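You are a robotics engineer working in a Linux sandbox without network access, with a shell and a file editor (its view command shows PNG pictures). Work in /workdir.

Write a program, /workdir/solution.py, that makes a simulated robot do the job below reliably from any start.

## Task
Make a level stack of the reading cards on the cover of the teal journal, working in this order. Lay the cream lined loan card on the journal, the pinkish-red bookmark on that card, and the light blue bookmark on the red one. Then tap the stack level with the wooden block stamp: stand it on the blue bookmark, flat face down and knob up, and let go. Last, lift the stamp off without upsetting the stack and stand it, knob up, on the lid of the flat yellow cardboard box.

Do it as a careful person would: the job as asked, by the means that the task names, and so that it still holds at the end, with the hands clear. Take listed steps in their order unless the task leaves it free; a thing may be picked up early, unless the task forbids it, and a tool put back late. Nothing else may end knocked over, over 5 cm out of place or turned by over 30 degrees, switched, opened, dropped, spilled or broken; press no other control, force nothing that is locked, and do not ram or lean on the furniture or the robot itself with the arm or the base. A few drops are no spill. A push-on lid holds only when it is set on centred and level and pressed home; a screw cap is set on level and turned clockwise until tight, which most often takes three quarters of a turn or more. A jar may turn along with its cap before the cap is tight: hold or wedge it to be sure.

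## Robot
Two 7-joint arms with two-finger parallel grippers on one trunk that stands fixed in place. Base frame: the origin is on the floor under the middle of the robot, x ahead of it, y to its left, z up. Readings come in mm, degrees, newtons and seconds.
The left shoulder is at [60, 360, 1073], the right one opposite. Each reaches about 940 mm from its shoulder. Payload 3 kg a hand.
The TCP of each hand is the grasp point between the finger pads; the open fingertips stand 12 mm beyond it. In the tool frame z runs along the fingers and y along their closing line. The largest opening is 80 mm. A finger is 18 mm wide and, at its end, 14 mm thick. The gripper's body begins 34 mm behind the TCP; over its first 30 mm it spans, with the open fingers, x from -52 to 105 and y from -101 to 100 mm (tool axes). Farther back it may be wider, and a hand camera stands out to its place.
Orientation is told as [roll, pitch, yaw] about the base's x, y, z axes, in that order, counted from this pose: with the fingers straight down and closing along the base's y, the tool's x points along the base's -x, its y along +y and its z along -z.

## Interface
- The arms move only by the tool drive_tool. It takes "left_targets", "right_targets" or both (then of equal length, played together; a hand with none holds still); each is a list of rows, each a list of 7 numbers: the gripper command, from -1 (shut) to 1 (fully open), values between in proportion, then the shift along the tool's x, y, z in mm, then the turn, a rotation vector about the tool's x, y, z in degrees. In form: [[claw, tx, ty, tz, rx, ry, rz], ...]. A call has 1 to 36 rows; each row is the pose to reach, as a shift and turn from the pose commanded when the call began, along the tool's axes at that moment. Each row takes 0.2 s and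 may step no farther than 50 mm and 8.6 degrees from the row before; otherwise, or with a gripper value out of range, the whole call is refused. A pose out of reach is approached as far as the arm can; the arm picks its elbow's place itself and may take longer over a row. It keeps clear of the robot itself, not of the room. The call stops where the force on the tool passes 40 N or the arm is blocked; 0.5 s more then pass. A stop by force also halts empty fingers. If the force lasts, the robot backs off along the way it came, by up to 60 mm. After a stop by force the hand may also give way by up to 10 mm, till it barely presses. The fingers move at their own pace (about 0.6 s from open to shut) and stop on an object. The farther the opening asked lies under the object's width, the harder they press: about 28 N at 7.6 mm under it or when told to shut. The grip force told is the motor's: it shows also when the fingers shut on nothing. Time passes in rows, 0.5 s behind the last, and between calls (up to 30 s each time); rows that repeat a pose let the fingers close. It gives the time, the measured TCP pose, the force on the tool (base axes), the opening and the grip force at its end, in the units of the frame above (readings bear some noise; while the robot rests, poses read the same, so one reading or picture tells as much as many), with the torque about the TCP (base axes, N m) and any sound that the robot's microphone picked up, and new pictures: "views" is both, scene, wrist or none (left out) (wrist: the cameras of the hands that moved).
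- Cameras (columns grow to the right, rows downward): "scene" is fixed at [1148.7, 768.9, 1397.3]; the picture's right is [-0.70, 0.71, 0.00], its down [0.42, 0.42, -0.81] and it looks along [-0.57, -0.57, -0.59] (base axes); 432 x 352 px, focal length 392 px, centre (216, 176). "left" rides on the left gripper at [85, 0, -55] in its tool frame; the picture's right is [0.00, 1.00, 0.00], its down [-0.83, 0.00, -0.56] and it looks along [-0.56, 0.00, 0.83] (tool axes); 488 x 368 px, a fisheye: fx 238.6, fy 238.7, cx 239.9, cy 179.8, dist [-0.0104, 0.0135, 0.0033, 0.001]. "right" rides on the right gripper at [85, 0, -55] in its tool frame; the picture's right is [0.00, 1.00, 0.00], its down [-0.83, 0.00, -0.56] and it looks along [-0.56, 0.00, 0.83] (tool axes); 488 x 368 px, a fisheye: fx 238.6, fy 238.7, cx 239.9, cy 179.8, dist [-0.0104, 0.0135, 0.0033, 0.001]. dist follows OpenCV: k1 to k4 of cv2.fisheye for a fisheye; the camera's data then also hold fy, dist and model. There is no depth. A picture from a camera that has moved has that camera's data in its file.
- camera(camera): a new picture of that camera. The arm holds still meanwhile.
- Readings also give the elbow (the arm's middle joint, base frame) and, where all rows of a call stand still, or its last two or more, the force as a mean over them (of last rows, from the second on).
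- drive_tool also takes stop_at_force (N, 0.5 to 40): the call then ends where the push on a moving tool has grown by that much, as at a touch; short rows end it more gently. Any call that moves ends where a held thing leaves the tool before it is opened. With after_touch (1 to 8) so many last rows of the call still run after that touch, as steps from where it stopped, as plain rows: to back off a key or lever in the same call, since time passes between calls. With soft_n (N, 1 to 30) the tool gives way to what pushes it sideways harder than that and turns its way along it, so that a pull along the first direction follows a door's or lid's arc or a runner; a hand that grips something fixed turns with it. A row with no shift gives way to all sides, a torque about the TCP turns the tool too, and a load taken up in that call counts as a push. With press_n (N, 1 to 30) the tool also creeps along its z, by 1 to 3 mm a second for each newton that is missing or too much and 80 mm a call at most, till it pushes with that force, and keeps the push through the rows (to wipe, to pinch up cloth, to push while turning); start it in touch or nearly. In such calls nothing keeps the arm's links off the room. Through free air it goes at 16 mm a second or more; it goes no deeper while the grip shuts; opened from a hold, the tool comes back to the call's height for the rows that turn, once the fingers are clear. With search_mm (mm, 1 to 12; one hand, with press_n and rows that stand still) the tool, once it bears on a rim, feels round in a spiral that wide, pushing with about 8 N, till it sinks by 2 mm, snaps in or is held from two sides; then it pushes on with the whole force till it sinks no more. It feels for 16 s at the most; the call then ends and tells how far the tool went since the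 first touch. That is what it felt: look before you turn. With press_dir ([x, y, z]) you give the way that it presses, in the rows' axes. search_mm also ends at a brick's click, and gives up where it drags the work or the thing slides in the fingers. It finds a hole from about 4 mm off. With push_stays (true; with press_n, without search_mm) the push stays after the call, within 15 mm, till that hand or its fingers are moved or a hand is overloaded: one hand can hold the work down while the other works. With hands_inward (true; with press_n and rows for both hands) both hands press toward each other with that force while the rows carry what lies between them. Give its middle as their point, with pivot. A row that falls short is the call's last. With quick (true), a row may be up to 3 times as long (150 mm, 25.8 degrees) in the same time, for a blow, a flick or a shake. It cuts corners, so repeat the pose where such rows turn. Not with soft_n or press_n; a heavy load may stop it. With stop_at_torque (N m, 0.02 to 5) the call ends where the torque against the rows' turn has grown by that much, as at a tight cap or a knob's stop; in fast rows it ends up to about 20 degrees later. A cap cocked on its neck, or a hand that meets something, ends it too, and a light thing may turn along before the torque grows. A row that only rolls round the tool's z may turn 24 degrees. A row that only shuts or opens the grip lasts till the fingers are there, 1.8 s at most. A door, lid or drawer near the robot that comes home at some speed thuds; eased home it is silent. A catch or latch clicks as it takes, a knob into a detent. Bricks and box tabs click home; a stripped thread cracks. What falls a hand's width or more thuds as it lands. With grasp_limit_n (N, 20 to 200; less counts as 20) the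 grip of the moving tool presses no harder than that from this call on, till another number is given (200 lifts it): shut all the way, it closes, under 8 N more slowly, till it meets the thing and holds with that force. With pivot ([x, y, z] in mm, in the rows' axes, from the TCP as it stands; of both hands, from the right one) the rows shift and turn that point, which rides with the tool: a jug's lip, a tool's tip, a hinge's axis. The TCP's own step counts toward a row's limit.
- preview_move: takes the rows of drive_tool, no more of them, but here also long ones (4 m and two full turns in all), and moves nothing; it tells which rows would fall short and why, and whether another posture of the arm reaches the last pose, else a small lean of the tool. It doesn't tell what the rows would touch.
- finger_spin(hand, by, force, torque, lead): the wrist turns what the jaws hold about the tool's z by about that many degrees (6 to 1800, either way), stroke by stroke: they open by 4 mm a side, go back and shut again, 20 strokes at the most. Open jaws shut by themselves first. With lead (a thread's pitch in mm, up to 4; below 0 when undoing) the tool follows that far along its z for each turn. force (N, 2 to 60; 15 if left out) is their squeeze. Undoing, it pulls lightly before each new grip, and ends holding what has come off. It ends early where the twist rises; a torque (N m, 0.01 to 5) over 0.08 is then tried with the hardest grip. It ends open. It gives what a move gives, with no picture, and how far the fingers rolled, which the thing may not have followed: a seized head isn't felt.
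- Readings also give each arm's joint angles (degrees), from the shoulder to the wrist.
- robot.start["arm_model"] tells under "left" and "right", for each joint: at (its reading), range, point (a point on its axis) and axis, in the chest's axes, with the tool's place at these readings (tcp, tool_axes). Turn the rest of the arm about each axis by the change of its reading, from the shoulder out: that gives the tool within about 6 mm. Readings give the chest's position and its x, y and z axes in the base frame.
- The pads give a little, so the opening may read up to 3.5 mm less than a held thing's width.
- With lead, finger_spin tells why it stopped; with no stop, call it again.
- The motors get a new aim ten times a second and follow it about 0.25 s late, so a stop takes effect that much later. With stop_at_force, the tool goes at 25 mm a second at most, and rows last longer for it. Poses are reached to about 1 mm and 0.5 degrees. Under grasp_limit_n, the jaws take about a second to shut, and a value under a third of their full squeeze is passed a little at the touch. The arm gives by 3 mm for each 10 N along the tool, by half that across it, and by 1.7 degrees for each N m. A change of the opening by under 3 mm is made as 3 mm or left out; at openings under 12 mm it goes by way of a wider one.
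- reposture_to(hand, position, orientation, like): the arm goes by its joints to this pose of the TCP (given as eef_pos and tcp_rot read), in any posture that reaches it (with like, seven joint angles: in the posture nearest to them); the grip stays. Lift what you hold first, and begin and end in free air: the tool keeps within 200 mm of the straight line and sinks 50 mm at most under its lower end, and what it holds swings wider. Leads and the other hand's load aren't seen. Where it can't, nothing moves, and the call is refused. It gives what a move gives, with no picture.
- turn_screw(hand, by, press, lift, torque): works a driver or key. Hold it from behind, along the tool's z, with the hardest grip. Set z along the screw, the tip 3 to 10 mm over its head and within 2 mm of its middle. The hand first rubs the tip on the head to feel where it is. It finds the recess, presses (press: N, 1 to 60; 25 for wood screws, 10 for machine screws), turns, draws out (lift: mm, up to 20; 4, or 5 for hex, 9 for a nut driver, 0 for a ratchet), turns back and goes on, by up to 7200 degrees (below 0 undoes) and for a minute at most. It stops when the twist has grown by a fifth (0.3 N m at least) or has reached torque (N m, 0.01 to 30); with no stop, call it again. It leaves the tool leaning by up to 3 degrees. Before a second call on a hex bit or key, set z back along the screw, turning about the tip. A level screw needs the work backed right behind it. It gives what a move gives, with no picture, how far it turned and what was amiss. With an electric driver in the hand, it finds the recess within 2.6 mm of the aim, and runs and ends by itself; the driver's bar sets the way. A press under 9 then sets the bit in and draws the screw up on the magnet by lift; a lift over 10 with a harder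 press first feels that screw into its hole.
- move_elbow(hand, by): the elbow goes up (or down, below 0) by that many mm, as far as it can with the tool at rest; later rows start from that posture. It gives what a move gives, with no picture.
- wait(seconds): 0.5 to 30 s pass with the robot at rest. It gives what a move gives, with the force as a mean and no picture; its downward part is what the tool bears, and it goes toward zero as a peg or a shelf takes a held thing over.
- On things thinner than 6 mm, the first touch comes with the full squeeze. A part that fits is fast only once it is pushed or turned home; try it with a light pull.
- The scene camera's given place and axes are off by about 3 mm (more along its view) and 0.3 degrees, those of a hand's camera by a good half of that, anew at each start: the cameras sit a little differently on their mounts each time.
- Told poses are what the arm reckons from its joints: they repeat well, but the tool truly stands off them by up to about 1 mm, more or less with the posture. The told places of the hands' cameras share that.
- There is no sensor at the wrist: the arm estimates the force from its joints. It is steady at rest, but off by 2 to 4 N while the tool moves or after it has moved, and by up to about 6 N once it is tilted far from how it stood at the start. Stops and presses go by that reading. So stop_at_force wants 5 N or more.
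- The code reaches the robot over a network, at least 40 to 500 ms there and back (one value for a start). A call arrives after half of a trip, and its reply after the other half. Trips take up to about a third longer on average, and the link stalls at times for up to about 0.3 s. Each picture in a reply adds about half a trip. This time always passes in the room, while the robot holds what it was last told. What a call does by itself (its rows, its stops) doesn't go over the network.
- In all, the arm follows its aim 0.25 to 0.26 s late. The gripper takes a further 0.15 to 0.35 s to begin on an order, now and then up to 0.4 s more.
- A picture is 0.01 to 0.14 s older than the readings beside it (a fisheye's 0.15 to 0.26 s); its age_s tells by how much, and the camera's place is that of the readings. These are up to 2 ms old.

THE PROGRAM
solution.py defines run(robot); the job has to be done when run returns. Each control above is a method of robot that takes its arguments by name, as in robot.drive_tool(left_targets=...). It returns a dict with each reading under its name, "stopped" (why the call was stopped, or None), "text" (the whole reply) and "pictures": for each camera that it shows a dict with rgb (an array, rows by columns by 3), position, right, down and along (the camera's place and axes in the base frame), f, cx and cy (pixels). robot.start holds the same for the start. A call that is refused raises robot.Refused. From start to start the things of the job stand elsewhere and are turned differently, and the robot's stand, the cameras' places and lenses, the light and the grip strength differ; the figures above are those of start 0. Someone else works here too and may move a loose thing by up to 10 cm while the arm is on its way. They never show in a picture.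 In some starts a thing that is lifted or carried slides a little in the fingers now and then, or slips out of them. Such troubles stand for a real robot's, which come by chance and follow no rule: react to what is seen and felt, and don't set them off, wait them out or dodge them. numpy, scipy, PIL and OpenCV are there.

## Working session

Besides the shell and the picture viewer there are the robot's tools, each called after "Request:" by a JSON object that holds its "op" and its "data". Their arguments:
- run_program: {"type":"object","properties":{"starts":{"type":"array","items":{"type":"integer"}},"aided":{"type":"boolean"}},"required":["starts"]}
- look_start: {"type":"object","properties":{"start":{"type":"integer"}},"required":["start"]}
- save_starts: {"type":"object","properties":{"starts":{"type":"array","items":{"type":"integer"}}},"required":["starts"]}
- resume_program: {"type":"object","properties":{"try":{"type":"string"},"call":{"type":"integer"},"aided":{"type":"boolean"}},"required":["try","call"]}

Start 0 reads:
clock: 0.0
left_eef_pos: [500.6, 247.0, 1049.1]
left_tcp_rot: [0.0, 0.0, 0.0]
left_ft_force: [0.0, 0.0, 0.0]
left_ft_torque: [0.0, 0.0, 0.0]
left_finger_gap: 80.0
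left_finger_force: 0.2
left_joint angles: [5.9, -14.6, 8.2, 137.9, 2.5, 56.6, 12.4]
left_elbow: [57.9, 348.0, 1398.9]
right_eef_pos: [525.3, -173.1, 1042.0]
right_tcp_rot: [0.0, 0.0, -0.1]
right_ft_force: [0.0, 0.0, 0.0]
right_ft_torque: [0.0, 0.0, 0.0]
right_finger_gap: 80.0
right_finger_force: 0.1
right_joint angles: [16.4, -6.0, 5.4, 130.0, 0.7, 56.0, 21.4]
right_elbow: [105.1, -338.9, 1396.1]
chest position: [-0.1, 0.1, 1073.1]
chest axes: [[1.0, 0.0, 0.0], [0.0, 1.0, 0.0], [0.0, 0.0, 1.0]]
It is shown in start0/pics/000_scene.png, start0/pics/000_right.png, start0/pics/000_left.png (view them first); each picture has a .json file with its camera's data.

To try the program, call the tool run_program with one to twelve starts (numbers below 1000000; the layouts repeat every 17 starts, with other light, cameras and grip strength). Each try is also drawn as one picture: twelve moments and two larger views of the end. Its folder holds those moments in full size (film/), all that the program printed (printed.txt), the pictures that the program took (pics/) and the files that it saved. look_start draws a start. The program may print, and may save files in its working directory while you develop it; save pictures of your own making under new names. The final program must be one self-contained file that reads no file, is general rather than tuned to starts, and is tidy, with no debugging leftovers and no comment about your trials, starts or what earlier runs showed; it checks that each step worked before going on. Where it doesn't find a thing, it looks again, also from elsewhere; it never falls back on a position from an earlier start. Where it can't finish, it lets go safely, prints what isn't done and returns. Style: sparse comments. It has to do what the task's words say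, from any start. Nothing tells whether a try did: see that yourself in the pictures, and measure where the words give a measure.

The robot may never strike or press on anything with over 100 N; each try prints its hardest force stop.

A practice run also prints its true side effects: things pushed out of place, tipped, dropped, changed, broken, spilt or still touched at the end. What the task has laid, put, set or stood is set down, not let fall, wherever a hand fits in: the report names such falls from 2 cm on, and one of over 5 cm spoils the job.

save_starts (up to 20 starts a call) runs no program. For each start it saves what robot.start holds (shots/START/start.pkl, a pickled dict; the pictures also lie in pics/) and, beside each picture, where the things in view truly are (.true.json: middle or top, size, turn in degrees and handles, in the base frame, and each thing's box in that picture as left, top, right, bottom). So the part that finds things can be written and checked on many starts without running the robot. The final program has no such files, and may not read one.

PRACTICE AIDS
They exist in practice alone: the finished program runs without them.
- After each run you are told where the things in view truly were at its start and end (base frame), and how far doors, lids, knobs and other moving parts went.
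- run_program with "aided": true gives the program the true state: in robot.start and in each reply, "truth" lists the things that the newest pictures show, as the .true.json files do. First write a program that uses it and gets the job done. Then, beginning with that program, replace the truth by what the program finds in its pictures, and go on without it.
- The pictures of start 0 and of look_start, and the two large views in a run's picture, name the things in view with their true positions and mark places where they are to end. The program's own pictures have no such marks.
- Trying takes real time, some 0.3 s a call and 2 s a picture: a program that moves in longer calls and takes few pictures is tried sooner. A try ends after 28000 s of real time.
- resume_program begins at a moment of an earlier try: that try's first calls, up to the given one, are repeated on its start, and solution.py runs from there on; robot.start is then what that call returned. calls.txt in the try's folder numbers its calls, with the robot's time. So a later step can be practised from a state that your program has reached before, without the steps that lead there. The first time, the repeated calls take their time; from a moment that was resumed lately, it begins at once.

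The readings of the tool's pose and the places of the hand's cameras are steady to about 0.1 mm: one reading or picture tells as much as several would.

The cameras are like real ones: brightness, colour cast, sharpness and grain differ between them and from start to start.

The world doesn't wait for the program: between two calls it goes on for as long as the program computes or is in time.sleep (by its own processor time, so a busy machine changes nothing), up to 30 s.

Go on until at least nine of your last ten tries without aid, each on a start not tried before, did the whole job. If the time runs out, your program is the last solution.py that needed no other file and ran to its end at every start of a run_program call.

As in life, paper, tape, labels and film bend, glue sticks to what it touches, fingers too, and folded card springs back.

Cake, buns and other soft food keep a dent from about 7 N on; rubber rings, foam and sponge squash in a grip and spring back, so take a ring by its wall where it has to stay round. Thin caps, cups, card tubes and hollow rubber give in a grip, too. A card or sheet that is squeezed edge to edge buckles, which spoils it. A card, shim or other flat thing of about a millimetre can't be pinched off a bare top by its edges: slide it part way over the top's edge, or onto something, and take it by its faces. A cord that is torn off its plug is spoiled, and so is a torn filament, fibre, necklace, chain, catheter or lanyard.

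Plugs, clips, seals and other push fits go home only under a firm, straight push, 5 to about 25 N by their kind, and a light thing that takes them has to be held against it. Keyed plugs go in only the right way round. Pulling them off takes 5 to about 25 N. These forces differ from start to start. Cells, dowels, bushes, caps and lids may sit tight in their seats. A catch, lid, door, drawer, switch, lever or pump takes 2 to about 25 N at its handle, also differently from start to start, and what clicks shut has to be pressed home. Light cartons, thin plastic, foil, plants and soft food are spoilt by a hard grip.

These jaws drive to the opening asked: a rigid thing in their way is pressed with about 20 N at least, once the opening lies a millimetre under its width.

```bash
cd /workdir; ls -laR . | head -50; cat start0/pics/*.json; nproc; python3 -V
```

```text
.:
total 16
drwxr-xr-x  4 agent agent 4096 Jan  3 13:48 .
drwxr-xr-x 22 root  root  4096 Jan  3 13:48 ..
drwxr-xr-x  2 agent agent 4096 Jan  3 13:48 pics
drwxr-xr-x  3 agent agent 4096 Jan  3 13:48 start0

./pics:
total 8
drwxr-xr-x 2 agent agent 4096 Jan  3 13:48 .
drwxr-xr-x 4 agent agent 4096 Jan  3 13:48 ..

./start0:
total 12
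drwxr-xr-x 3 agent agent 4096 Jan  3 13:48 .
drwxr-xr-x 4 agent agent 4096 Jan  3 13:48 ..
drwxr-xr-x 2 agent agent 4096 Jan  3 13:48 pics

./start0/pics:
total 832
drwxr-xr-x 2 agent agent   4096 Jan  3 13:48 .
drwxr-xr-x 3 agent agent   4096 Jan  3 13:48 ..
-rw-r--r-- 1 agent agent    269 Jan  1  1970 000_left.json
-rw-r--r-- 1 agent agent 281879 Jan  1  1970 000_left.png
-rw-r--r-- 1 agent agent    270 Jan  1  1970 000_right.json
-rw-r--r-- 1 agent agent 257358 Jan  1  1970 000_right.png
-rw-r--r-- 1 agent agent    196 Jan  1  1970 000_scene.json
-rw-r--r-- 1 agent agent 288423 Jan  1  1970 000_scene.png
{"position": [414.6, 246.4, 1104.9], "right": [-0.0013, 1.0, -0.0005], "down": [0.8272, 0.0014, 0.5619], "along": [0.5619, 0.0003, -0.8272], "f": 238.6, "cx": 239.9, "cy": 179.8, "fy": 238.7, "dist": [-0.0104, 0.0135, 0.0033, 0.001], "model": "fisheye", "age_s": 0.231}{"position": [439.5, -174.3, 1096.8], "right": [-0.0008, 1.0, -0.001], "down": [0.8273, 0.0013, 0.5618], "along": [0.5618, -0.0003, -0.8273], "f": 238.6, "cx": 239.9, "cy": 179.8, "fy": 238.7, "dist": [-0.0104, 0.0135, 0.0033, 0.001], "model": "fisheye", "age_s": 0.182}{"position": [1148.7, 768.9, 1397.3], "right": [-0.7021, 0.7121, 0.0], "down": [0.4222, 0.4163, -0.8053], "along": [-0.5734, -0.5654, -0.5929], "f": 392.5, "cx": 216.0, "cy": 176.0, "age_s": 0.05}2
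Python 3.13.15
```

View /workdir/start0/pics/000_scene.png

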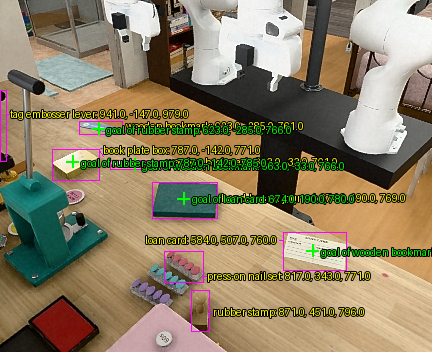

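View /workdir/start0/pics/000_right.png

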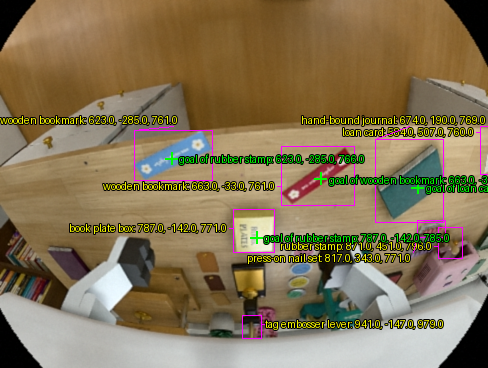

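View /workdir/start0/pics/000_left.png

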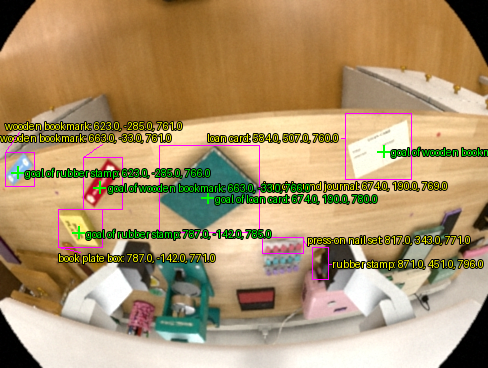

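Request:
{"op": "save_starts", "data": {"starts": [0,1,2,3,4,5,6,7,8,9,10,11,12,13,14,15,16]}}

```text
shots/0: start.pkl, pics/000_scene.true.json, pics/000_right.true.json, pics/000_left.true.json
shots/1: start.pkl, pics/000_scene.true.json, pics/000_right.true.json, pics/000_left.true.json
shots/2: start.pkl, pics/000_scene.true.json, pics/000_right.true.json, pics/000_left.true.json
shots/3: start.pkl, pics/000_scene.true.json, pics/000_right.true.json, pics/000_left.true.json
shots/4: start.pkl, pics/000_scene.true.json, pics/000_right.true.json, pics/000_left.true.json
shots/5: start.pkl, pics/000_scene.true.json, pics/000_right.true.json, pics/000_left.true.json
shots/6: start.pkl, pics/000_scene.true.json, pics/000_right.true.json, pics/000_left.true.json
shots/7: start.pkl, pics/000_scene.true.json, pics/000_right.true.json, pics/000_left.true.json
shots/8: start.pkl, pics/000_scene.true.json, pics/000_right.true.json, pics/000_left.true.json
shots/9: start.pkl, pics/000_scene.true.json, pics/000_right.true.json, pics/000_left.true.json
shots/10: start.pkl, pics/000_scene.true.json, pics/000_right.true.json, pics/000_left.true.json
shots/11: start.pkl, pics/000_scene.true.json, pics/000_right.true.json, pics/000_left.true.json
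shots/12: start.pkl, pics/000_scene.true.json, pics/000_right.true.json, pics/000_left.true.json
shots/13: start.pkl, pics/000_scene.true.json, pics/000_right.true.json, pics/000_left.true.json
shots/14: start.pkl, pics/000_scene.true.json, pics/000_right.true.json, pics/000_left.true.json
shots/15: start.pkl, pics/000_scene.true.json, pics/000_right.true.json, pics/000_left.true.json
shots/16: start.pkl, pics/000_scene.true.json, pics/000_right.true.json, pics/000_left.true.json
```

```bash
cd /workdir; ls -R shots/0; for c in scene left right; do echo; cat shots/0/pics/000_$c.true.json; done; python3 -c "
import pickle
s=pickle.load(open('shots/0/start.pkl','rb'))
for k,v in s.items():
    if k=='pictures':
        for c,p in v.items(): print(c,{a:(b if a!='rgb' else b.shape) for a,b in p.items()})
    else: print(k,v)
"; pip list 2>/dev/null
```

```text
shots/0:
pics
start.pkl

shots/0/pics:
000_left.json
000_left.png
000_left.true.json
000_right.json
000_right.png
000_right.true.json
000_scene.json
000_scene.png
000_scene.true.json

{"time_s": 0.0, "things": [{"name": "loan card", "centre": [584.0, 507.0, 760.0], "size": [127.0, 76.0, 1.0], "yaw": 117.0, "tilt": 0, "foot_top_z": [760.0, 761.0], "box": [283, 232, 346, 270]}, {"name": "hand-bound journal", "centre": [674.0, 190.0, 769.0], "size": [112.0, 150.0, 18.0], "yaw": -137.0, "tilt": 0, "foot_top_z": [760.0, 777.0], "box": [152, 182, 217, 218]}, {"name": "wooden bookmark", "centre": [663.0, -33.0, 761.0], "size": [140.0, 36.0, 3.0], "yaw": 132.0, "tilt": 0, "foot_top_z": [760.0, 763.0], "box": [110, 160, 162, 169]}, {"name": "wooden bookmark", "centre": [623.0, -285.0, 761.0], "size": [140.0, 36.0, 3.0], "yaw": -65.0, "tilt": 0, "foot_top_z": [760.0, 763.0], "box": [79, 121, 122, 134]}, {"name": "rubber stamp",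 "centre": [871.0, 451.0, 796.0], "size": [56.0, 28.0, 73.0], "yaw": 42.0, "tilt": 0, "foot_top_z": [760.0, 833.0], "box": [191, 290, 209, 331]}, {"name": "book plate box", "centre": [787.0, -142.0, 771.0], "size": [100.0, 75.0, 22.0], "yaw": 3.0, "tilt": 0, "foot_top_z": [760.0, 782.0], "box": [52, 149, 99, 180]}, {"name": "tag embosser lever", "centre": [941.0, -147.0, 979.0], "handles": [[928.0, -148.0, 1030.0]], "moves": "turns", "axis": [0.1, -1.0, 0.0], "pivot": [967.0, -144.0, 885.0], "now": -0.0, "shut_open": [0.0, 70.0], "box": [0, 90, 6, 161]}, {"name": "press-on nail set", "centre": [817.0, 343.0, 771.0], "size": [90.0, 24.0, 23.0], "yaw": -84.0, "tilt": 0, "foot_top_z": [760.0, 783.0], "box": [164, 251, 203, 282]}]}
{"time_s": 0.0, "things": [{"name": "loan card", "centre": [584.0, 507.0, 760.0], "size": [127.0, 76.0, 1.0], "yaw": 117.0, "tilt": 0, "foot_top_z": [760.0, 761.0], "box": [345, 113, 411, 179]}, {"name": "hand-bound journal", "centre": [674.0, 190.0, 769.0], "size": [112.0, 150.0, 18.0], "yaw": -137.0, "tilt": 0, "foot_top_z": [760.0, 777.0], "box": [159, 145, 259, 232]}, {"name": "wooden bookmark", "centre": [663.0, -33.0, 761.0], "size": [140.0, 36.0, 3.0], "yaw": 132.0, "tilt": 0, "foot_top_z": [760.0, 763.0], "box": [83, 157, 122, 209]}, {"name": "wooden bookmark", "centre": [623.0, -285.0, 761.0], "size": [140.0, 36.0, 3.0], "yaw": -65.0, "tilt": 0, "foot_top_z": [760.0, 763.0], "box": [5, 152, 34, 186]}, {"name": "rubber stamp", "centre": [871.0, 451.0, 796.0], "size": [56.0, 28.0, 73.0], "yaw": 42.0, "tilt": 0, "foot_top_z": [760.0, 833.0], "box": [312, 247, 328, 279]}, {"name": "book plate box", "centre": [787.0, -142.0, 771.0], "size": [100.0, 75.0, 22.0], "yaw": 3.0, "tilt": 0, "foot_top_z": [760.0, 782.0], "box": [58, 209, 102, 247]}, {"name":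 "tag embosser lever", "centre": [941.0, -147.0, 979.0], "handles": [[928.0, -148.0, 1030.0]], "moves": "turns", "axis": [0.1, -1.0, 0.0], "pivot": [967.0, -144.0, 885.0], "now": -0.0, "shut_open": [0.0, 70.0]}, {"name": "press-on nail set", "centre": [817.0, 343.0, 771.0], "size": [90.0, 24.0, 23.0], "yaw": -84.0, "tilt": 0, "foot_top_z": [760.0, 783.0], "box": [262, 237, 303, 253]}]}
{"time_s": 0.0, "things": [{"name": "loan card", "centre": [584.0, 507.0, 760.0], "size": [127.0, 76.0, 1.0], "yaw": 117.0, "tilt": 0, "foot_top_z": [760.0, 761.0], "box": [480, 126, 516, 174]}, {"name": "hand-bound journal", "centre": [674.0, 190.0, 769.0], "size": [112.0, 150.0, 18.0], "yaw": -137.0, "tilt": 0, "foot_top_z": [760.0, 777.0], "box": [375, 139, 443, 222]}, {"name": "wooden bookmark", "centre": [663.0, -33.0, 761.0], "size": [140.0, 36.0, 3.0], "yaw": 132.0, "tilt": 0, "foot_top_z": [760.0, 763.0], "box": [281, 146, 354, 205]}, {"name": "wooden bookmark", "centre": [623.0, -285.0, 761.0], "size": [140.0, 36.0, 3.0], "yaw": -65.0, "tilt": 0, "foot_top_z": [760.0, 763.0], "box": [134, 130, 212, 180]}, {"name": "rubber stamp", "centre": [871.0, 451.0, 796.0], "size": [56.0, 28.0, 73.0], "yaw": 42.0, "tilt": 0, "foot_top_z": [760.0, 833.0], "box": [438, 227, 462, 258]}, {"name": "book plate box", "centre": [787.0, -142.0, 771.0], "size": [100.0, 75.0, 22.0], "yaw": 3.0, "tilt": 0, "foot_top_z": [760.0, 782.0], "box": [233, 209, 274, 252]}, {"name": "tag embosser lever", "centre": [941.0, -147.0, 979.0], "handles": [[928.0, -148.0, 1030.0]], "moves": "turns", "axis": [0.1, -1.0, 0.0], "pivot": [967.0, -144.0, 885.0], "now": -0.0, "shut_open": [0.0, 70.0], "box": [242, 315, 261, 338]}, {"name": "press-on nail set", "centre": [817.0, 343.0, 771.0], "size": [90.0, 24.0, 23.0], "yaw":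 -84.0, "tilt": 0, "foot_top_z": [760.0, 783.0], "box": [417, 220, 445, 237]}]}stopped None
text clock: 0.0
left_eef_pos: [500.6, 247.0, 1049.1]
left_tcp_rot: [0.0, 0.0, 0.0]
left_ft_force: [0.0, 0.0, 0.0]
left_ft_torque: [0.0, 0.0, 0.0]
left_finger_gap: 80.0
left_finger_force: 0.2
left_joint angles: [5.9, -14.6, 8.2, 137.9, 2.5, 56.6, 12.4]
left_elbow: [57.9, 348.0, 1398.9]
right_eef_pos: [525.3, -173.1, 1042.0]
right_tcp_rot: [0.0, 0.0, -0.1]
right_ft_force: [0.0, 0.0, 0.0]
right_ft_torque: [0.0, 0.0, 0.0]
right_finger_gap: 80.0
right_finger_force: 0.1
right_joint angles: [16.4, -6.0, 5.4, 130.0, 0.7, 56.0, 21.4]
right_elbow: [105.1, -338.9, 1396.1]
chest position: [-0.1, 0.1, 1073.1]
chest axes: [[1.0, 0.0, 0.0], [0.0, 1.0, 0.0], [0.0, 0.0, 1.0]]
clock 0.0
left_eef_pos [500.6, 247.0, 1049.1]
left_tcp_rot [0.0, 0.0, 0.0]
left_ft_force [0.0, 0.0, 0.0]
left_ft_torque [0.0, 0.0, 0.0]
left_finger_gap 80.0
left_finger_force 0.2
left_joint angles [5.9, -14.6, 8.2, 137.9, 2.5, 56.6, 12.4]
left_elbow [57.9, 348.0, 1398.9]
right_eef_pos [525.3, -173.1, 1042.0]
right_tcp_rot [0.0, 0.0, -0.1]
right_ft_force [0.0, 0.0, 0.0]
right_ft_torque [0.0, 0.0, 0.0]
right_finger_gap 80.0
right_finger_force 0.1
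right_joint angles [16.4, -6.0, 5.4, 130.0, 0.7, 56.0, 21.4]
right_elbow [105.1, -338.9, 1396.1]
chest position [-0.1, 0.1, 1073.1]
chest axes [[1.0, 0.0, 0.0], [0.0, 1.0, 0.0], [0.0, 0.0, 1.0]]
scene {'position': array([1148.7,  768.9, 1397.3]), 'right': array([-0.7021,  0.7121,  0.    ]), 'down': array([ 0.4222,  0.4163, -0.8053]), 'along': array([-0.5734, -0.5654, -0.5929]), 'f': 392.5, 'cx': 216.0, 'cy': 176.0, 'age_s': 0.05, 'rgb': (352, 432, 3)}
right {'position': array([ 439.5, -174.3, 1096.8]), 'right': array([-8.e-04,  1.e+00, -1.e-03]), 'down': array([0.8273, 0.0013, 0.5618]), 'along': array([ 5.618e-01, -3.000e-04, -8.273e-01]), 'f': 238.6, 'cx': 239.9, 'cy': 179.8, 'fy': 238.7, 'dist': array([-0.0104,  0.0135,  0.0033,  0.001 ]), 'model': 'fisheye', 'age_s': 0.182, 'rgb': (368, 488, 3)}
left {'position': array([ 414.6,  246.4, 1104.9]), 'right': array([-1.3e-03,  1.0e+00, -5.0e-04]), 'down': array([0.8272, 0.0014, 0.5619]), 'along': array([ 5.619e-01,  3.000e-04, -8.272e-01]), 'f': 238.6, 'cx': 239.9, 'cy': 179.8, 'fy': 238.7, 'dist': array([-0.0104,  0.0135,  0.0033,  0.001 ]), 'model': 'fisheye', 'age_s': 0.231, 'rgb': (368, 488, 3)}
arm_model {'left': {'at': [5.92, -14.56, 8.16, 137.9, 2.46, 56.56, 12.43], 'range': [[-164.0, 164.0], [-99.0, 99.0], [-164.0, 164.0], [6.0, 174.0], [-164.0, 164.0], [-33.0, 179.0], [-209.0, 119.0]], 'point': [[60.0, 360.0, 0.0], [60.0, 360.0, 0.0], [-19.0, 368.2, 305.9], [58.4, 348.4, 326.4], [414.8, 266.0, 183.5], [414.8, 266.0, 183.5], [500.7, 247.0, 76.4]], 'axis': [[0.0, 0.0, -1.0], [0.1032, 0.9947, 0.0], [0.25, -0.0259, -0.9679], [0.2387, 0.9704, 0.0357], [-0.8146, 0.1801, 0.5513], [0.2158, 0.9764, -0.0001], [0.0003, 0.0, 1.0]], 'slides': [False, False, False, False, False, False, False], 'tcp': [500.7, 247.0, -23.6], 'tool_axes':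 [[-1.0, 0.0006, 0.0003], [0.0006, 1.0, 0.0], [-0.0003, 0.0, -1.0]]}, 'right': {'at': [16.41, -5.97, 5.37, 130.01, 0.67, 55.98, 21.42], 'range': [[-164.0, 164.0], [-99.0, 99.0], [-164.0, 164.0], [6.0, 174.0], [-164.0, 164.0], [-33.0, 179.0], [-209.0, 119.0]], 'point': [[60.0, -360.0, 0.0], [60.0, -360.0, 0.0], [28.5, -369.3, 314.3], [104.7, -338.8, 322.8], [443.6, -205.2, 176.1], [443.6, -205.2, 176.1], [525.5, -173.1, 69.0]], 'axis': [[0.0, 0.0, 1.0], [-0.2825, 0.9593, 0.0], [-0.0998, -0.0294, 0.9946], [-0.3704, 0.9288, -0.0097], [0.7715, 0.3018, -0.5601], [-0.3643, 0.9313, 0.0], [-0.0007, -0.0003, -1.0]], 'slides': [False, False, False, False, False, False, False], 'tcp': [525.4, -173.2, -31.0], 'tool_axes': [[-1.0, 0.0009, 0.0007], [0.0009, 1.0, -0.0003], [-0.0007, -0.0003, -1.0]]}}
```

```bash
cd /workdir; mkdir -p dev; cat > dev/tab.py <<'E'
import json,pickle,numpy as np
for s in range(17):
    d={}
    for c in ['scene','left','right']:
        for t in json.load(open(f'shots/{s}/pics/000_{c}.true.json'))['things']:
            d[(t['name'],tuple(t['centre']))]=t
    st=pickle.load(open(f'shots/{s}/start.pkl','rb'))
    print('start',s,st['left_eef_pos'],st['right_eef_pos'],st['chest position'],st['pictures']['scene']['position'])
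    for k,t in sorted(d.items()):
        print('   ',t['name'],t['centre'],t.get('size'),t.get('yaw'),t.get('foot_top_z'))
E
python3 dev/tab.py
cat > dev/mont.py <<'E'
from PIL import Image
for g in range(0,17,3):
    im=Image.new('RGB',(488*2+432,368*3))
    for i,s in enumerate(range(g,min(g+3,17))):
        im.paste(Image.open(f'shots/{s}/pics/000_scene.png'),(976,368*i))
        im.paste(Image.open(f'shots/{s}/pics/000_right.png'),(0,368*i))
        im.paste(Image.open(f'shots/{s}/pics/000_left.png'),(488,368*i))
    im.save(f'dev/m{g}.png')
E
python3 dev/mont.py
```

```text
start 0 [500.6, 247.0, 1049.1] [525.3, -173.1, 1042.0] [-0.1, 0.1, 1073.1] [1148.7  768.9 1397.3]
    book plate box [787.0, -142.0, 771.0] [100.0, 75.0, 22.0] 3.0 [760.0, 782.0]
    hand-bound journal [674.0, 190.0, 769.0] [112.0, 150.0, 18.0] -137.0 [760.0, 777.0]
    loan card [584.0, 507.0, 760.0] [127.0, 76.0, 1.0] 117.0 [760.0, 761.0]
    press-on nail set [817.0, 343.0, 771.0] [90.0, 24.0, 23.0] -84.0 [760.0, 783.0]
    rubber stamp [871.0, 451.0, 796.0] [56.0, 28.0, 73.0] 42.0 [760.0, 833.0]
    tag embosser lever [941.0, -147.0, 979.0] None None None
    wooden bookmark [623.0, -285.0, 761.0] [140.0, 36.0, 3.0] -65.0 [760.0, 763.0]
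    wooden bookmark [663.0, -33.0, 761.0] [140.0, 36.0, 3.0] 132.0 [760.0, 763.0]
start 1 [504.4, 131.5, 1051.7] [642.3, -255.5, 1008.4] [-0.1, -0.1, 1073.1] [ 965.2  814.2 1497.2]
    badge [807.0, -117.0, 763.0] [58.0, 58.0, 7.0] -94.0 [760.0, 767.0]
    badge [875.0, -121.0, 763.0] [58.0, 58.0, 7.0] -85.0 [760.0, 767.0]
    badge [943.0, -126.0, 763.0] [58.0, 58.0, 7.0] -76.0 [760.0, 767.0]
    badge press lever [913.0, -4.0, 1064.0] None None None
    badge press ram [935.0, -5.0, 853.0] None None None
    book plate box [735.0, -437.0, 771.0] [100.0, 75.0, 22.0] 123.0 [760.0, 782.0]
    book press hand wheel [927.0, -566.0, 952.0] None None None
    hand-bound journal [598.0, 62.0, 769.0] [112.0, 150.0, 18.0] 24.0 [760.0, 777.0]
    leather tag [812.0, -343.0, 762.0] [44.0, 80.0, 4.0] -94.0 [760.0, 764.0]
    leather tag [906.0, -349.0, 762.0] [44.0, 80.0, 4.0] -89.0 [760.0, 764.0]
    loan card [729.0, 493.0, 760.0] [127.0, 76.0, 1.0] 121.0 [760.0, 761.0]
    rubber stamp [883.0, 120.0, 796.0] [56.0, 28.0, 73.0] -136.0 [760.0, 833.0]
    tag embosser lever [863.0, -251.0, 979.0] None None None
    tag embosser ram [878.0, -252.0, 824.0] None None None
    wooden bookmark [590.0, -193.0, 761.0] [140.0, 36.0, 3.0] 128.0 [760.0, 763.0]
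    wooden bookmark [596.0, -91.0, 761.0] [140.0, 36.0, 3.0] 0.0 [760.0, 763.0]
start 2 [479.0, 77.1, 1052.0] [522.4, -286.4, 1046.8] [0.0, 0.1, 1073.1] [ 561.   449.8 1690.3]
    badge press lever [928.0, 45.0, 1064.0] None None None
    book plate box [708.0, -484.0, 771.0] [100.0, 75.0, 22.0] 22.0 [760.0, 782.0]
    hand-bound journal [583.0, 38.0, 769.0] [112.0, 150.0, 18.0] -168.0 [760.0, 777.0]
    loan card [608.0, 291.0, 760.0] [127.0, 76.0, 1.0] -142.0 [760.0, 761.0]
    rubber stamp [781.0, 82.0, 796.0] [56.0, 28.0, 73.0] -140.0 [760.0, 833.0]
    tag embosser lever [913.0, -207.0, 979.0] None None None
    wooden bookmark [614.0, -247.0, 761.0] [140.0, 36.0, 3.0] -125.0 [760.0, 763.0]
    wooden bookmark [730.0, -98.0, 761.0] [140.0, 36.0, 3.0] 81.0 [760.0, 763.0]
start 3 [633.8, 228.6, 1059.2] [591.1, -266.8, 1004.9] [-0.0, 0.1, 1072.9] [1250.7  225.  1582. ]
    badge [804.0, -184.0, 763.0] [58.0, 58.0, 7.0] -96.0 [760.0, 767.0]
    badge [872.0, -190.0, 763.0] [58.0, 58.0, 7.0] -87.0 [760.0, 767.0]
    badge press lever [914.0, -74.0, 1064.0] None None None
    book plate box [664.0, -464.0, 771.0] [100.0, 75.0, 22.0] 124.0 [760.0, 782.0]
    hand-bound journal [680.0, -44.0, 769.0] [112.0, 150.0, 18.0] 172.0 [760.0, 777.0]
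    leather tag [802.0, -410.0, 762.0] [44.0, 80.0, 4.0] -96.0 [760.0, 764.0]
    leather tag [897.0, -419.0, 762.0] [44.0, 80.0, 4.0] -91.0 [760.0, 764.0]
    loan card [698.0, 347.0, 760.0] [127.0, 76.0, 1.0] 164.0 [760.0, 761.0]
    press-on nail set [830.0, 186.0, 771.0] [90.0, 24.0, 23.0] -96.0 [760.0, 783.0]
    press-on nail set [875.0, 181.0, 771.0] [90.0, 24.0, 23.0] -92.0 [760.0, 783.0]
    press-on nail set [919.0, 177.0, 771.0] [90.0, 24.0, 23.0] -88.0 [760.0, 783.0]
    rubber stamp [871.0, 282.0, 796.0] [56.0, 28.0, 73.0] -151.0 [760.0, 833.0]
    tag embosser lever [856.0, -319.0, 979.0] None None None
    tag embosser ram [871.0, -321.0, 824.0] None None None
    wooden bookmark [560.0, 49.0, 761.0] [140.0, 36.0, 3.0] 94.0 [760.0, 763.0]
    wooden bookmark [658.0, -194.0, 761.0] [140.0, 36.0, 3.0] 117.0 [760.0, 763.0]
start 4 [523.1, 270.8, 983.6] [503.1, -200.1, 1007.2] [0.0, -0.0, 1073.0] [1176.4  196.1 1753.5]
    badge [812.0, -70.0, 763.0] [58.0, 58.0, 7.0] -87.0 [760.0, 767.0]
    badge press lever [903.0, 56.0, 1064.0] None None None
    book plate box [661.0, -404.0, 771.0] [100.0, 75.0, 22.0] 92.0 [760.0, 782.0]
    hand-bound journal [646.0, 172.0, 769.0] [112.0, 150.0, 18.0] 177.0 [760.0, 777.0]
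    leather tag [846.0, -294.0, 762.0] [44.0, 80.0, 4.0] -87.0 [760.0, 764.0]
    loan card [728.0, 483.0, 760.0] [127.0, 76.0, 1.0] -45.0 [760.0, 761.0]
    press-on nail set [780.0, 299.0, 771.0] [90.0, 24.0, 23.0] -87.0 [760.0, 783.0]
    press-on nail set [825.0, 301.0, 771.0] [90.0, 24.0, 23.0] -83.0 [760.0, 783.0]
    press-on nail set [870.0, 304.0, 771.0] [90.0, 24.0, 23.0] -79.0 [760.0, 783.0]
    rubber stamp [791.0, 144.0, 796.0] [56.0, 28.0, 73.0] 175.0 [760.0, 833.0]
    tag embosser lever [885.0, -196.0, 979.0] None None None
    tag embosser ram [900.0, -195.0, 824.0] None None None
    wooden bookmark [697.0, -178.0, 761.0] [140.0, 36.0, 3.0] 116.0 [760.0, 763.0]
    wooden bookmark [745.0, 149.0, 761.0] [140.0, 36.0, 3.0] 93.0 [760.0, 763.0]
start 5 [615.9, 279.1, 1043.0] [551.0, -291.2, 1044.5] [-0.1, 0.0, 1073.0] [ 944.2  476.2 1704.8]
    badge [803.0, -68.0, 763.0] [58.0, 58.0, 7.0] -90.0 [760.0, 767.0]
    badge press lever [901.0, 53.0, 1064.0] None None None
    badge press ram [922.0, 53.0, 853.0] None None None
    book plate box [731.0, -477.0, 771.0] [100.0, 75.0, 22.0] 128.0 [760.0, 782.0]
    hand-bound journal [577.0, 189.0, 769.0] [112.0, 150.0, 18.0] -175.0 [760.0, 777.0]
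    leather tag [824.0, -292.0, 762.0] [44.0, 80.0, 4.0] -90.0 [760.0, 764.0]
    loan card [582.0, 425.0, 760.0] [127.0, 76.0, 1.0] -47.0 [760.0, 761.0]
    nail lamp 60 second button [961.0, 428.0, 852.0] None None None
    press-on nail set [792.0, 302.0, 771.0] [90.0, 24.0, 23.0] -90.0 [760.0, 783.0]
    press-on nail set [837.0, 303.0, 771.0] [90.0, 24.0, 23.0] -86.0 [760.0, 783.0]
    press-on nail set [882.0, 303.0, 771.0] [90.0, 24.0, 23.0] -82.0 [760.0, 783.0]
    rubber stamp [813.0, 108.0, 796.0] [56.0, 28.0, 73.0] -79.0 [760.0, 833.0]
    tag embosser lever [868.0, -197.0, 979.0] None None None
    tag embosser ram [883.0, -197.0, 824.0] None None None
    wooden bookmark [577.0, -162.0, 761.0] [140.0, 36.0, 3.0] 172.0 [760.0, 763.0]
    wooden bookmark [608.0, -41.0, 761.0] [140.0, 36.0, 3.0] 169.0 [760.0, 763.0]
start 6 [632.1, 280.8, 1001.5] [502.0, -230.0, 969.9] [0.0, 0.1, 1073.0] [1159.4  790.8 1769.6]
    badge [851.0, -105.0, 763.0] [58.0, 58.0, 7.0] -88.0 [760.0, 767.0]
    badge press lever [945.0, 19.0, 1064.0] None None None
    book plate box [753.0, -336.0, 771.0] [100.0, 75.0, 22.0] -12.0 [760.0, 782.0]
    hand-bound journal [784.0, 87.0, 769.0] [112.0, 150.0, 18.0] 92.0 [760.0, 777.0]
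    leather tag [879.0, -329.0, 762.0] [44.0, 80.0, 4.0] -88.0 [760.0, 764.0]
    loan card [672.0, 365.0, 760.0] [127.0, 76.0, 1.0] -28.0 [760.0, 761.0]
    nail lamp 30 second button [991.0, 475.0, 852.0] None None None
    nail lamp 60 second button [993.0, 395.0, 852.0] None None None
    press-on nail set [828.0, 264.0, 771.0] [90.0, 24.0, 23.0] -88.0 [760.0, 783.0]
    press-on nail set [873.0, 266.0, 771.0] [90.0, 24.0, 23.0] -84.0 [760.0, 783.0]
    press-on nail set [918.0, 268.0, 771.0] [90.0, 24.0, 23.0] -80.0 [760.0, 783.0]
    rubber stamp [939.0, 163.0, 796.0] [56.0, 28.0, 73.0] 145.0 [760.0, 833.0]
    tag embosser lever [921.0, -232.0, 979.0] None None None
    wooden bookmark [613.0, -189.0, 761.0] [140.0, 36.0, 3.0] 178.0 [760.0, 763.0]
    wooden bookmark [706.0, -89.0, 761.0] [140.0, 36.0, 3.0] 60.0 [760.0, 763.0]
start 7 [565.3, 280.3, 1069.0] [620.8, -282.0, 983.8] [0.0, 0.1, 1073.0] [ 926.2  456.5 1633.2]
    badge [840.0, -51.0, 763.0] [58.0, 58.0, 7.0] -89.0 [760.0, 767.0]
    badge [907.0, -51.0, 763.0] [58.0, 58.0, 7.0] -80.0 [760.0, 767.0]
    badge press lever [937.0, 70.0, 1064.0] None None None
    book plate box [714.0, -349.0, 771.0] [100.0, 75.0, 22.0] 46.0 [760.0, 782.0]
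    book press hand wheel [994.0, -490.0, 952.0] None None None
    hand-bound journal [632.0, 194.0, 769.0] [112.0, 150.0, 18.0] -8.0 [760.0, 777.0]
    leather tag [862.0, -276.0, 762.0] [44.0, 80.0, 4.0] -89.0 [760.0, 764.0]
    leather tag [957.0, -275.0, 762.0] [44.0, 80.0, 4.0] -84.0 [760.0, 764.0]
    loan card [602.0, 357.0, 760.0] [127.0, 76.0, 1.0] -145.0 [760.0, 761.0]
    press-on nail set [826.0, 319.0, 771.0] [90.0, 24.0, 23.0] -89.0 [760.0, 783.0]
    press-on nail set [871.0, 319.0, 771.0] [90.0, 24.0, 23.0] -85.0 [760.0, 783.0]
    rubber stamp [803.0, 90.0, 796.0] [56.0, 28.0, 73.0] 45.0 [760.0, 833.0]
    tag embosser lever [905.0, -181.0, 979.0] None None None
    tag embosser ram [921.0, -180.0, 824.0] None None None
    wooden bookmark [698.0, 17.0, 761.0] [140.0, 36.0, 3.0] 90.0 [760.0, 763.0]
    wooden bookmark [719.0, -131.0, 761.0] [140.0, 36.0, 3.0] -55.0 [760.0, 763.0]
start 8 [642.7, 265.9, 1011.0] [601.6, -309.5, 975.8] [-0.2, -0.1, 1072.9] [1084.4  562.8 1421. ]
    badge [811.0, -86.0, 763.0] [58.0, 58.0, 7.0] -91.0 [760.0, 767.0]
    badge press lever [912.0, 32.0, 1064.0] None None None
    book plate box [723.0, -297.0, 771.0] [100.0, 75.0, 22.0] -149.0 [760.0, 782.0]
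    hand-bound journal [661.0, 181.0, 769.0] [112.0, 150.0, 18.0] -86.0 [760.0, 777.0]
    leather tag [826.0, -311.0, 762.0] [44.0, 80.0, 4.0] -91.0 [760.0, 764.0]
    leather tag [921.0, -313.0, 762.0] [44.0, 80.0, 4.0] -86.0 [760.0, 764.0]
    loan card [612.0, 364.0, 760.0] [127.0, 76.0, 1.0] -21.0 [760.0, 761.0]
    nail lamp 60 second button [982.0, 405.0, 852.0] None None None
    press-on nail set [809.0, 284.0, 771.0] [90.0, 24.0, 23.0] -91.0 [760.0, 783.0]
    press-on nail set [854.0, 283.0, 771.0] [90.0, 24.0, 23.0] -87.0 [760.0, 783.0]
    press-on nail set [899.0, 282.0, 771.0] [90.0, 24.0, 23.0] -83.0 [760.0, 783.0]
    rubber stamp [815.0, 91.0, 796.0] [56.0, 28.0, 73.0] -103.0 [760.0, 833.0]
    tag embosser lever [873.0, -217.0, 979.0] None None None
    tag embosser ram [888.0, -218.0, 824.0] None None None
    wooden bookmark [677.0, -33.0, 761.0] [140.0, 36.0, 3.0] -60.0 [760.0, 763.0]
    wooden bookmark [680.0, -164.0, 761.0] [140.0, 36.0, 3.0] -164.0 [760.0, 763.0]
start 9 [523.3, 154.2, 1069.8] [506.0, -234.4, 997.0] [0.1, 0.1, 1073.0] [1136.   179.9 1731.2]
    badge [835.0, -150.0, 763.0] [58.0, 58.0, 7.0] -92.0 [760.0, 767.0]
    book plate box [626.0, -469.0, 771.0] [100.0, 75.0, 22.0] 14.0 [760.0, 782.0]
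    hand-bound journal [691.0, -30.0, 769.0] [112.0, 150.0, 18.0] 154.0 [760.0, 777.0]
    leather tag [846.0, -375.0, 762.0] [44.0, 80.0, 4.0] -92.0 [760.0, 764.0]
    loan card [711.0, 399.0, 760.0] [127.0, 76.0, 1.0] 50.0 [760.0, 761.0]
    press-on nail set [838.0, 220.0, 771.0] [90.0, 24.0, 23.0] -92.0 [760.0, 783.0]
    rubber stamp [738.0, 307.0, 796.0] [56.0, 28.0, 73.0] 178.0 [760.0, 833.0]
    tag embosser lever [894.0, -282.0, 979.0] None None None
    tag embosser ram [910.0, -283.0, 824.0] None None None
    wooden bookmark [579.0, -28.0, 761.0] [140.0, 36.0, 3.0] 84.0 [760.0, 763.0]
    wooden bookmark [622.0, -214.0, 761.0] [140.0, 36.0, 3.0] -148.0 [760.0, 763.0]
start 10 [543.1, 242.1, 982.1] [559.3, -263.4, 1052.3] [0.1, 0.1, 1073.0] [ 887.6 -641.3 1515.4]
    badge press lever [943.0, 81.0, 1064.0] None None None
    book plate box [665.0, -329.0, 771.0] [100.0, 75.0, 22.0] -37.0 [760.0, 782.0]
    hand-bound journal [615.0, 172.0, 769.0] [112.0, 150.0, 18.0] 149.0 [760.0, 777.0]
    leather tag [898.0, -270.0, 762.0] [44.0, 80.0, 4.0] -85.0 [760.0, 764.0]
    loan card [722.0, 382.0, 760.0] [127.0, 76.0, 1.0] 88.0 [760.0, 761.0]
    press-on nail set [811.0, 320.0, 771.0] [90.0, 24.0, 23.0] -85.0 [760.0, 783.0]
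    press-on nail set [856.0, 324.0, 771.0] [90.0, 24.0, 23.0] -81.0 [760.0, 783.0]
    press-on nail set [901.0, 328.0, 771.0] [90.0, 24.0, 23.0] -77.0 [760.0, 783.0]
    rubber stamp [824.0, 102.0, 796.0] [56.0, 28.0, 73.0] 13.0 [760.0, 833.0]
    tag embosser lever [933.0, -171.0, 979.0] None None None
    wooden bookmark [725.0, -160.0, 761.0] [140.0, 36.0, 3.0] -154.0 [760.0, 763.0]
    wooden bookmark [725.0, -33.0, 761.0] [140.0, 36.0, 3.0] 148.0 [760.0, 763.0]
start 11 [628.4, 285.0, 1039.0] [635.4, -199.6, 982.8] [0.1, 0.0, 1073.0] [ 440.6  919.  1400.4]
    badge [806.0, -12.0, 763.0] [58.0, 58.0, 7.0] -87.0 [760.0, 767.0]
    badge [874.0, -8.0, 763.0] [58.0, 58.0, 7.0] -78.0 [760.0, 767.0]
    badge press lever [898.0, 113.0, 1064.0] None None None
    book plate box [708.0, -252.0, 771.0] [100.0, 75.0, 22.0] 53.0 [760.0, 782.0]
    hand-bound journal [645.0, 249.0, 769.0] [112.0, 150.0, 18.0] 106.0 [760.0, 777.0]
    leather tag [839.0, -236.0, 762.0] [44.0, 80.0, 4.0] -87.0 [760.0, 764.0]
    leather tag [933.0, -230.0, 762.0] [44.0, 80.0, 4.0] -82.0 [760.0, 764.0]
    loan card [566.0, 507.0, 760.0] [127.0, 76.0, 1.0] 104.0 [760.0, 761.0]
    press-on nail set [776.0, 357.0, 771.0] [90.0, 24.0, 23.0] -87.0 [760.0, 783.0]
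    press-on nail set [821.0, 359.0, 771.0] [90.0, 24.0, 23.0] -83.0 [760.0, 783.0]
    press-on nail set [866.0, 362.0, 771.0] [90.0, 24.0, 23.0] -79.0 [760.0, 783.0]
    rubber stamp [761.0, 135.0, 796.0] [56.0, 28.0, 73.0] -124.0 [760.0, 833.0]
    tag embosser lever [878.0, -138.0, 979.0] None None None
    tag embosser ram [893.0, -137.0, 824.0] None None None
    wooden bookmark [578.0, -76.0, 761.0] [140.0, 36.0, 3.0] 35.0 [760.0, 763.0]
    wooden bookmark [598.0, 36.0, 761.0] [140.0, 36.0, 3.0] -29.0 [760.0, 763.0]
start 12 [546.0, 302.0, 994.9] [624.1, -222.1, 984.6] [-0.0, 0.0, 1073.1] [ 864.1  729.7 1535. ]
    badge [825.0, -150.0, 763.0] [58.0, 58.0, 7.0] -94.0 [760.0, 767.0]
    badge [893.0, -154.0, 763.0] [58.0, 58.0, 7.0] -85.0 [760.0, 767.0]
    badge [961.0, -159.0, 763.0] [58.0, 58.0, 7.0] -76.0 [760.0, 767.0]
    badge press lever [931.0, -37.0, 1064.0] None None None
    badge press ram [952.0, -38.0, 853.0] None None None
    book plate box [589.0, -341.0, 771.0] [100.0, 75.0, 22.0] -129.0 [760.0, 782.0]
    hand-bound journal [695.0, 105.0, 769.0] [112.0, 150.0, 18.0] -107.0 [760.0, 777.0]
    leather tag [831.0, -376.0, 762.0] [44.0, 80.0, 4.0] -94.0 [760.0, 764.0]
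    leather tag [926.0, -382.0, 762.0] [44.0, 80.0, 4.0] -89.0 [760.0, 764.0]
    loan card [707.0, 427.0, 760.0] [127.0, 76.0, 1.0] -70.0 [760.0, 761.0]
    press-on nail set [839.0, 220.0, 771.0] [90.0, 24.0, 23.0] -94.0 [760.0, 783.0]
    rubber stamp [838.0, 325.0, 796.0] [56.0, 28.0, 73.0] -61.0 [760.0, 833.0]
    tag embosser lever [881.0, -284.0, 979.0] None None None
    tag embosser ram [897.0, -285.0, 824.0] None None None
    wooden bookmark [622.0, -101.0, 761.0] [140.0, 36.0, 3.0] 81.0 [760.0, 763.0]
    wooden bookmark [751.0, -145.0, 761.0] [140.0, 36.0, 3.0] 86.0 [760.0, 763.0]
start 13 [563.6, 325.1, 1028.2] [655.4, -174.4, 1028.7] [0.1, 0.0, 1072.9] [ 974.6  713.7 1471.4]
    badge [812.0, -11.0, 763.0] [58.0, 58.0, 7.0] -83.0 [760.0, 767.0]
    badge [880.0, -3.0, 763.0] [58.0, 58.0, 7.0] -74.0 [760.0, 767.0]
    badge press lever [896.0, 119.0, 1064.0] None None None
    book plate box [612.0, -250.0, 771.0] [100.0, 75.0, 22.0] 172.0 [760.0, 782.0]
    hand-bound journal [615.0, 194.0, 769.0] [112.0, 150.0, 18.0] -172.0 [760.0, 777.0]
    leather tag [858.0, -232.0, 762.0] [44.0, 80.0, 4.0] -83.0 [760.0, 764.0]
    leather tag [952.0, -221.0, 762.0] [44.0, 80.0, 4.0] -78.0 [760.0, 764.0]
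    loan card [530.0, 473.0, 760.0] [127.0, 76.0, 1.0] 144.0 [760.0, 761.0]
    press-on nail set [760.0, 355.0, 771.0] [90.0, 24.0, 23.0] -83.0 [760.0, 783.0]
    press-on nail set [805.0, 361.0, 771.0] [90.0, 24.0, 23.0] -79.0 [760.0, 783.0]
    press-on nail set [849.0, 366.0, 771.0] [90.0, 24.0, 23.0] -75.0 [760.0, 783.0]
    rubber stamp [678.0, 68.0, 796.0] [56.0, 28.0, 73.0] -174.0 [760.0, 833.0]
    tag embosser lever [891.0, -133.0, 979.0] None None None
    tag embosser ram [907.0, -131.0, 824.0] None None None
    wooden bookmark [594.0, -6.0, 761.0] [140.0, 36.0, 3.0] 93.0 [760.0, 763.0]
    wooden bookmark [750.0, -124.0, 761.0] [140.0, 36.0, 3.0] -172.0 [760.0, 763.0]
start 14 [476.4, 311.8, 1052.2] [541.8, -111.2, 990.1] [0.1, -0.0, 1072.9] [ 927.8 -360.4 1532.9]
    badge [832.0, -82.0, 763.0] [58.0, 58.0, 7.0] -88.0 [760.0, 767.0]
    badge [900.0, -80.0, 763.0] [58.0, 58.0, 7.0] -79.0 [760.0, 767.0]
    badge press lever [926.0, 41.0, 1064.0] None None None
    book plate box [717.0, -75.0, 771.0] [100.0, 75.0, 22.0] -179.0 [760.0, 782.0]
    hand-bound journal [652.0, 279.0, 769.0] [112.0, 150.0, 18.0] 136.0 [760.0, 777.0]
    leather tag [860.0, -306.0, 762.0] [44.0, 80.0, 4.0] -88.0 [760.0, 764.0]
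    loan card [762.0, 467.0, 760.0] [127.0, 76.0, 1.0] 103.0 [760.0, 761.0]
    press-on nail set [809.0, 287.0, 771.0] [90.0, 24.0, 23.0] -88.0 [760.0, 783.0]
    rubber stamp [836.0, 192.0, 796.0] [56.0, 28.0, 73.0] 113.0 [760.0, 833.0]
    tag embosser lever [901.0, -210.0, 979.0] None None None
    tag embosser ram [917.0, -209.0, 824.0] None None None
    wooden bookmark [627.0, -81.0, 761.0] [140.0, 36.0, 3.0] -94.0 [760.0, 763.0]
    wooden bookmark [789.0, 65.0, 761.0] [140.0, 36.0, 3.0] 107.0 [760.0, 763.0]
start 15 [544.6, 324.9, 1016.8] [472.9, -214.4, 974.8] [0.1, 0.2, 1072.9] [ 763.3  688.7 1652. ]
    badge press lever [930.0, 120.0, 1064.0] None None None
    book plate box [842.0, -377.0, 771.0] [100.0, 75.0, 22.0] -58.0 [760.0, 782.0]
    hand-bound journal [648.0, 194.0, 769.0] [112.0, 150.0, 18.0] 90.0 [760.0, 777.0]
    loan card [657.0, 466.0, 760.0] [127.0, 76.0, 1.0] 75.0 [760.0, 761.0]
    press-on nail set [795.0, 356.0, 771.0] [90.0, 24.0, 23.0] -84.0 [760.0, 783.0]
    press-on nail set [840.0, 361.0, 771.0] [90.0, 24.0, 23.0] -80.0 [760.0, 783.0]
    press-on nail set [884.0, 366.0, 771.0] [90.0, 24.0, 23.0] -76.0 [760.0, 783.0]
    rubber stamp [746.0, 369.0, 796.0] [56.0, 28.0, 73.0] 83.0 [760.0, 833.0]
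    wooden bookmark [583.0, 50.0, 761.0] [140.0, 36.0, 3.0] -64.0 [760.0, 763.0]
    wooden bookmark [649.0, -228.0, 761.0] [140.0, 36.0, 3.0] 150.0 [760.0, 763.0]
start 16 [564.9, 195.9, 972.5] [482.5, -227.4, 1030.9] [0.1, -0.0, 1073.1] [ 930.6 1112.  1543.7]
    badge [819.0, -176.0, 763.0] [58.0, 58.0, 7.0] -96.0 [760.0, 767.0]
    book plate box [640.0, -300.0, 771.0] [100.0, 75.0, 22.0] -108.0 [760.0, 782.0]
    hand-bound journal [653.0, 242.0, 769.0] [112.0, 150.0, 18.0] 127.0 [760.0, 777.0]
    loan card [708.0, 402.0, 760.0] [127.0, 76.0, 1.0] -157.0 [760.0, 761.0]
    press-on nail set [847.0, 193.0, 771.0] [90.0, 24.0, 23.0] -96.0 [760.0, 783.0]
    press-on nail set [892.0, 189.0, 771.0] [90.0, 24.0, 23.0] -92.0 [760.0, 783.0]
    press-on nail set [937.0, 184.0, 771.0] [90.0, 24.0, 23.0] -88.0 [760.0, 783.0]
    rubber stamp [835.0, -91.0, 796.0] [56.0, 28.0, 73.0] 75.0 [760.0, 833.0]
    tag embosser lever [870.0, -312.0, 979.0] None None None
    wooden bookmark [580.0, -180.0, 761.0] [140.0, 36.0, 3.0] -173.0 [760.0, 763.0]
    wooden bookmark [630.0, -84.0, 761.0] [140.0, 36.0, 3.0] 155.0 [760.0, 763.0]
```

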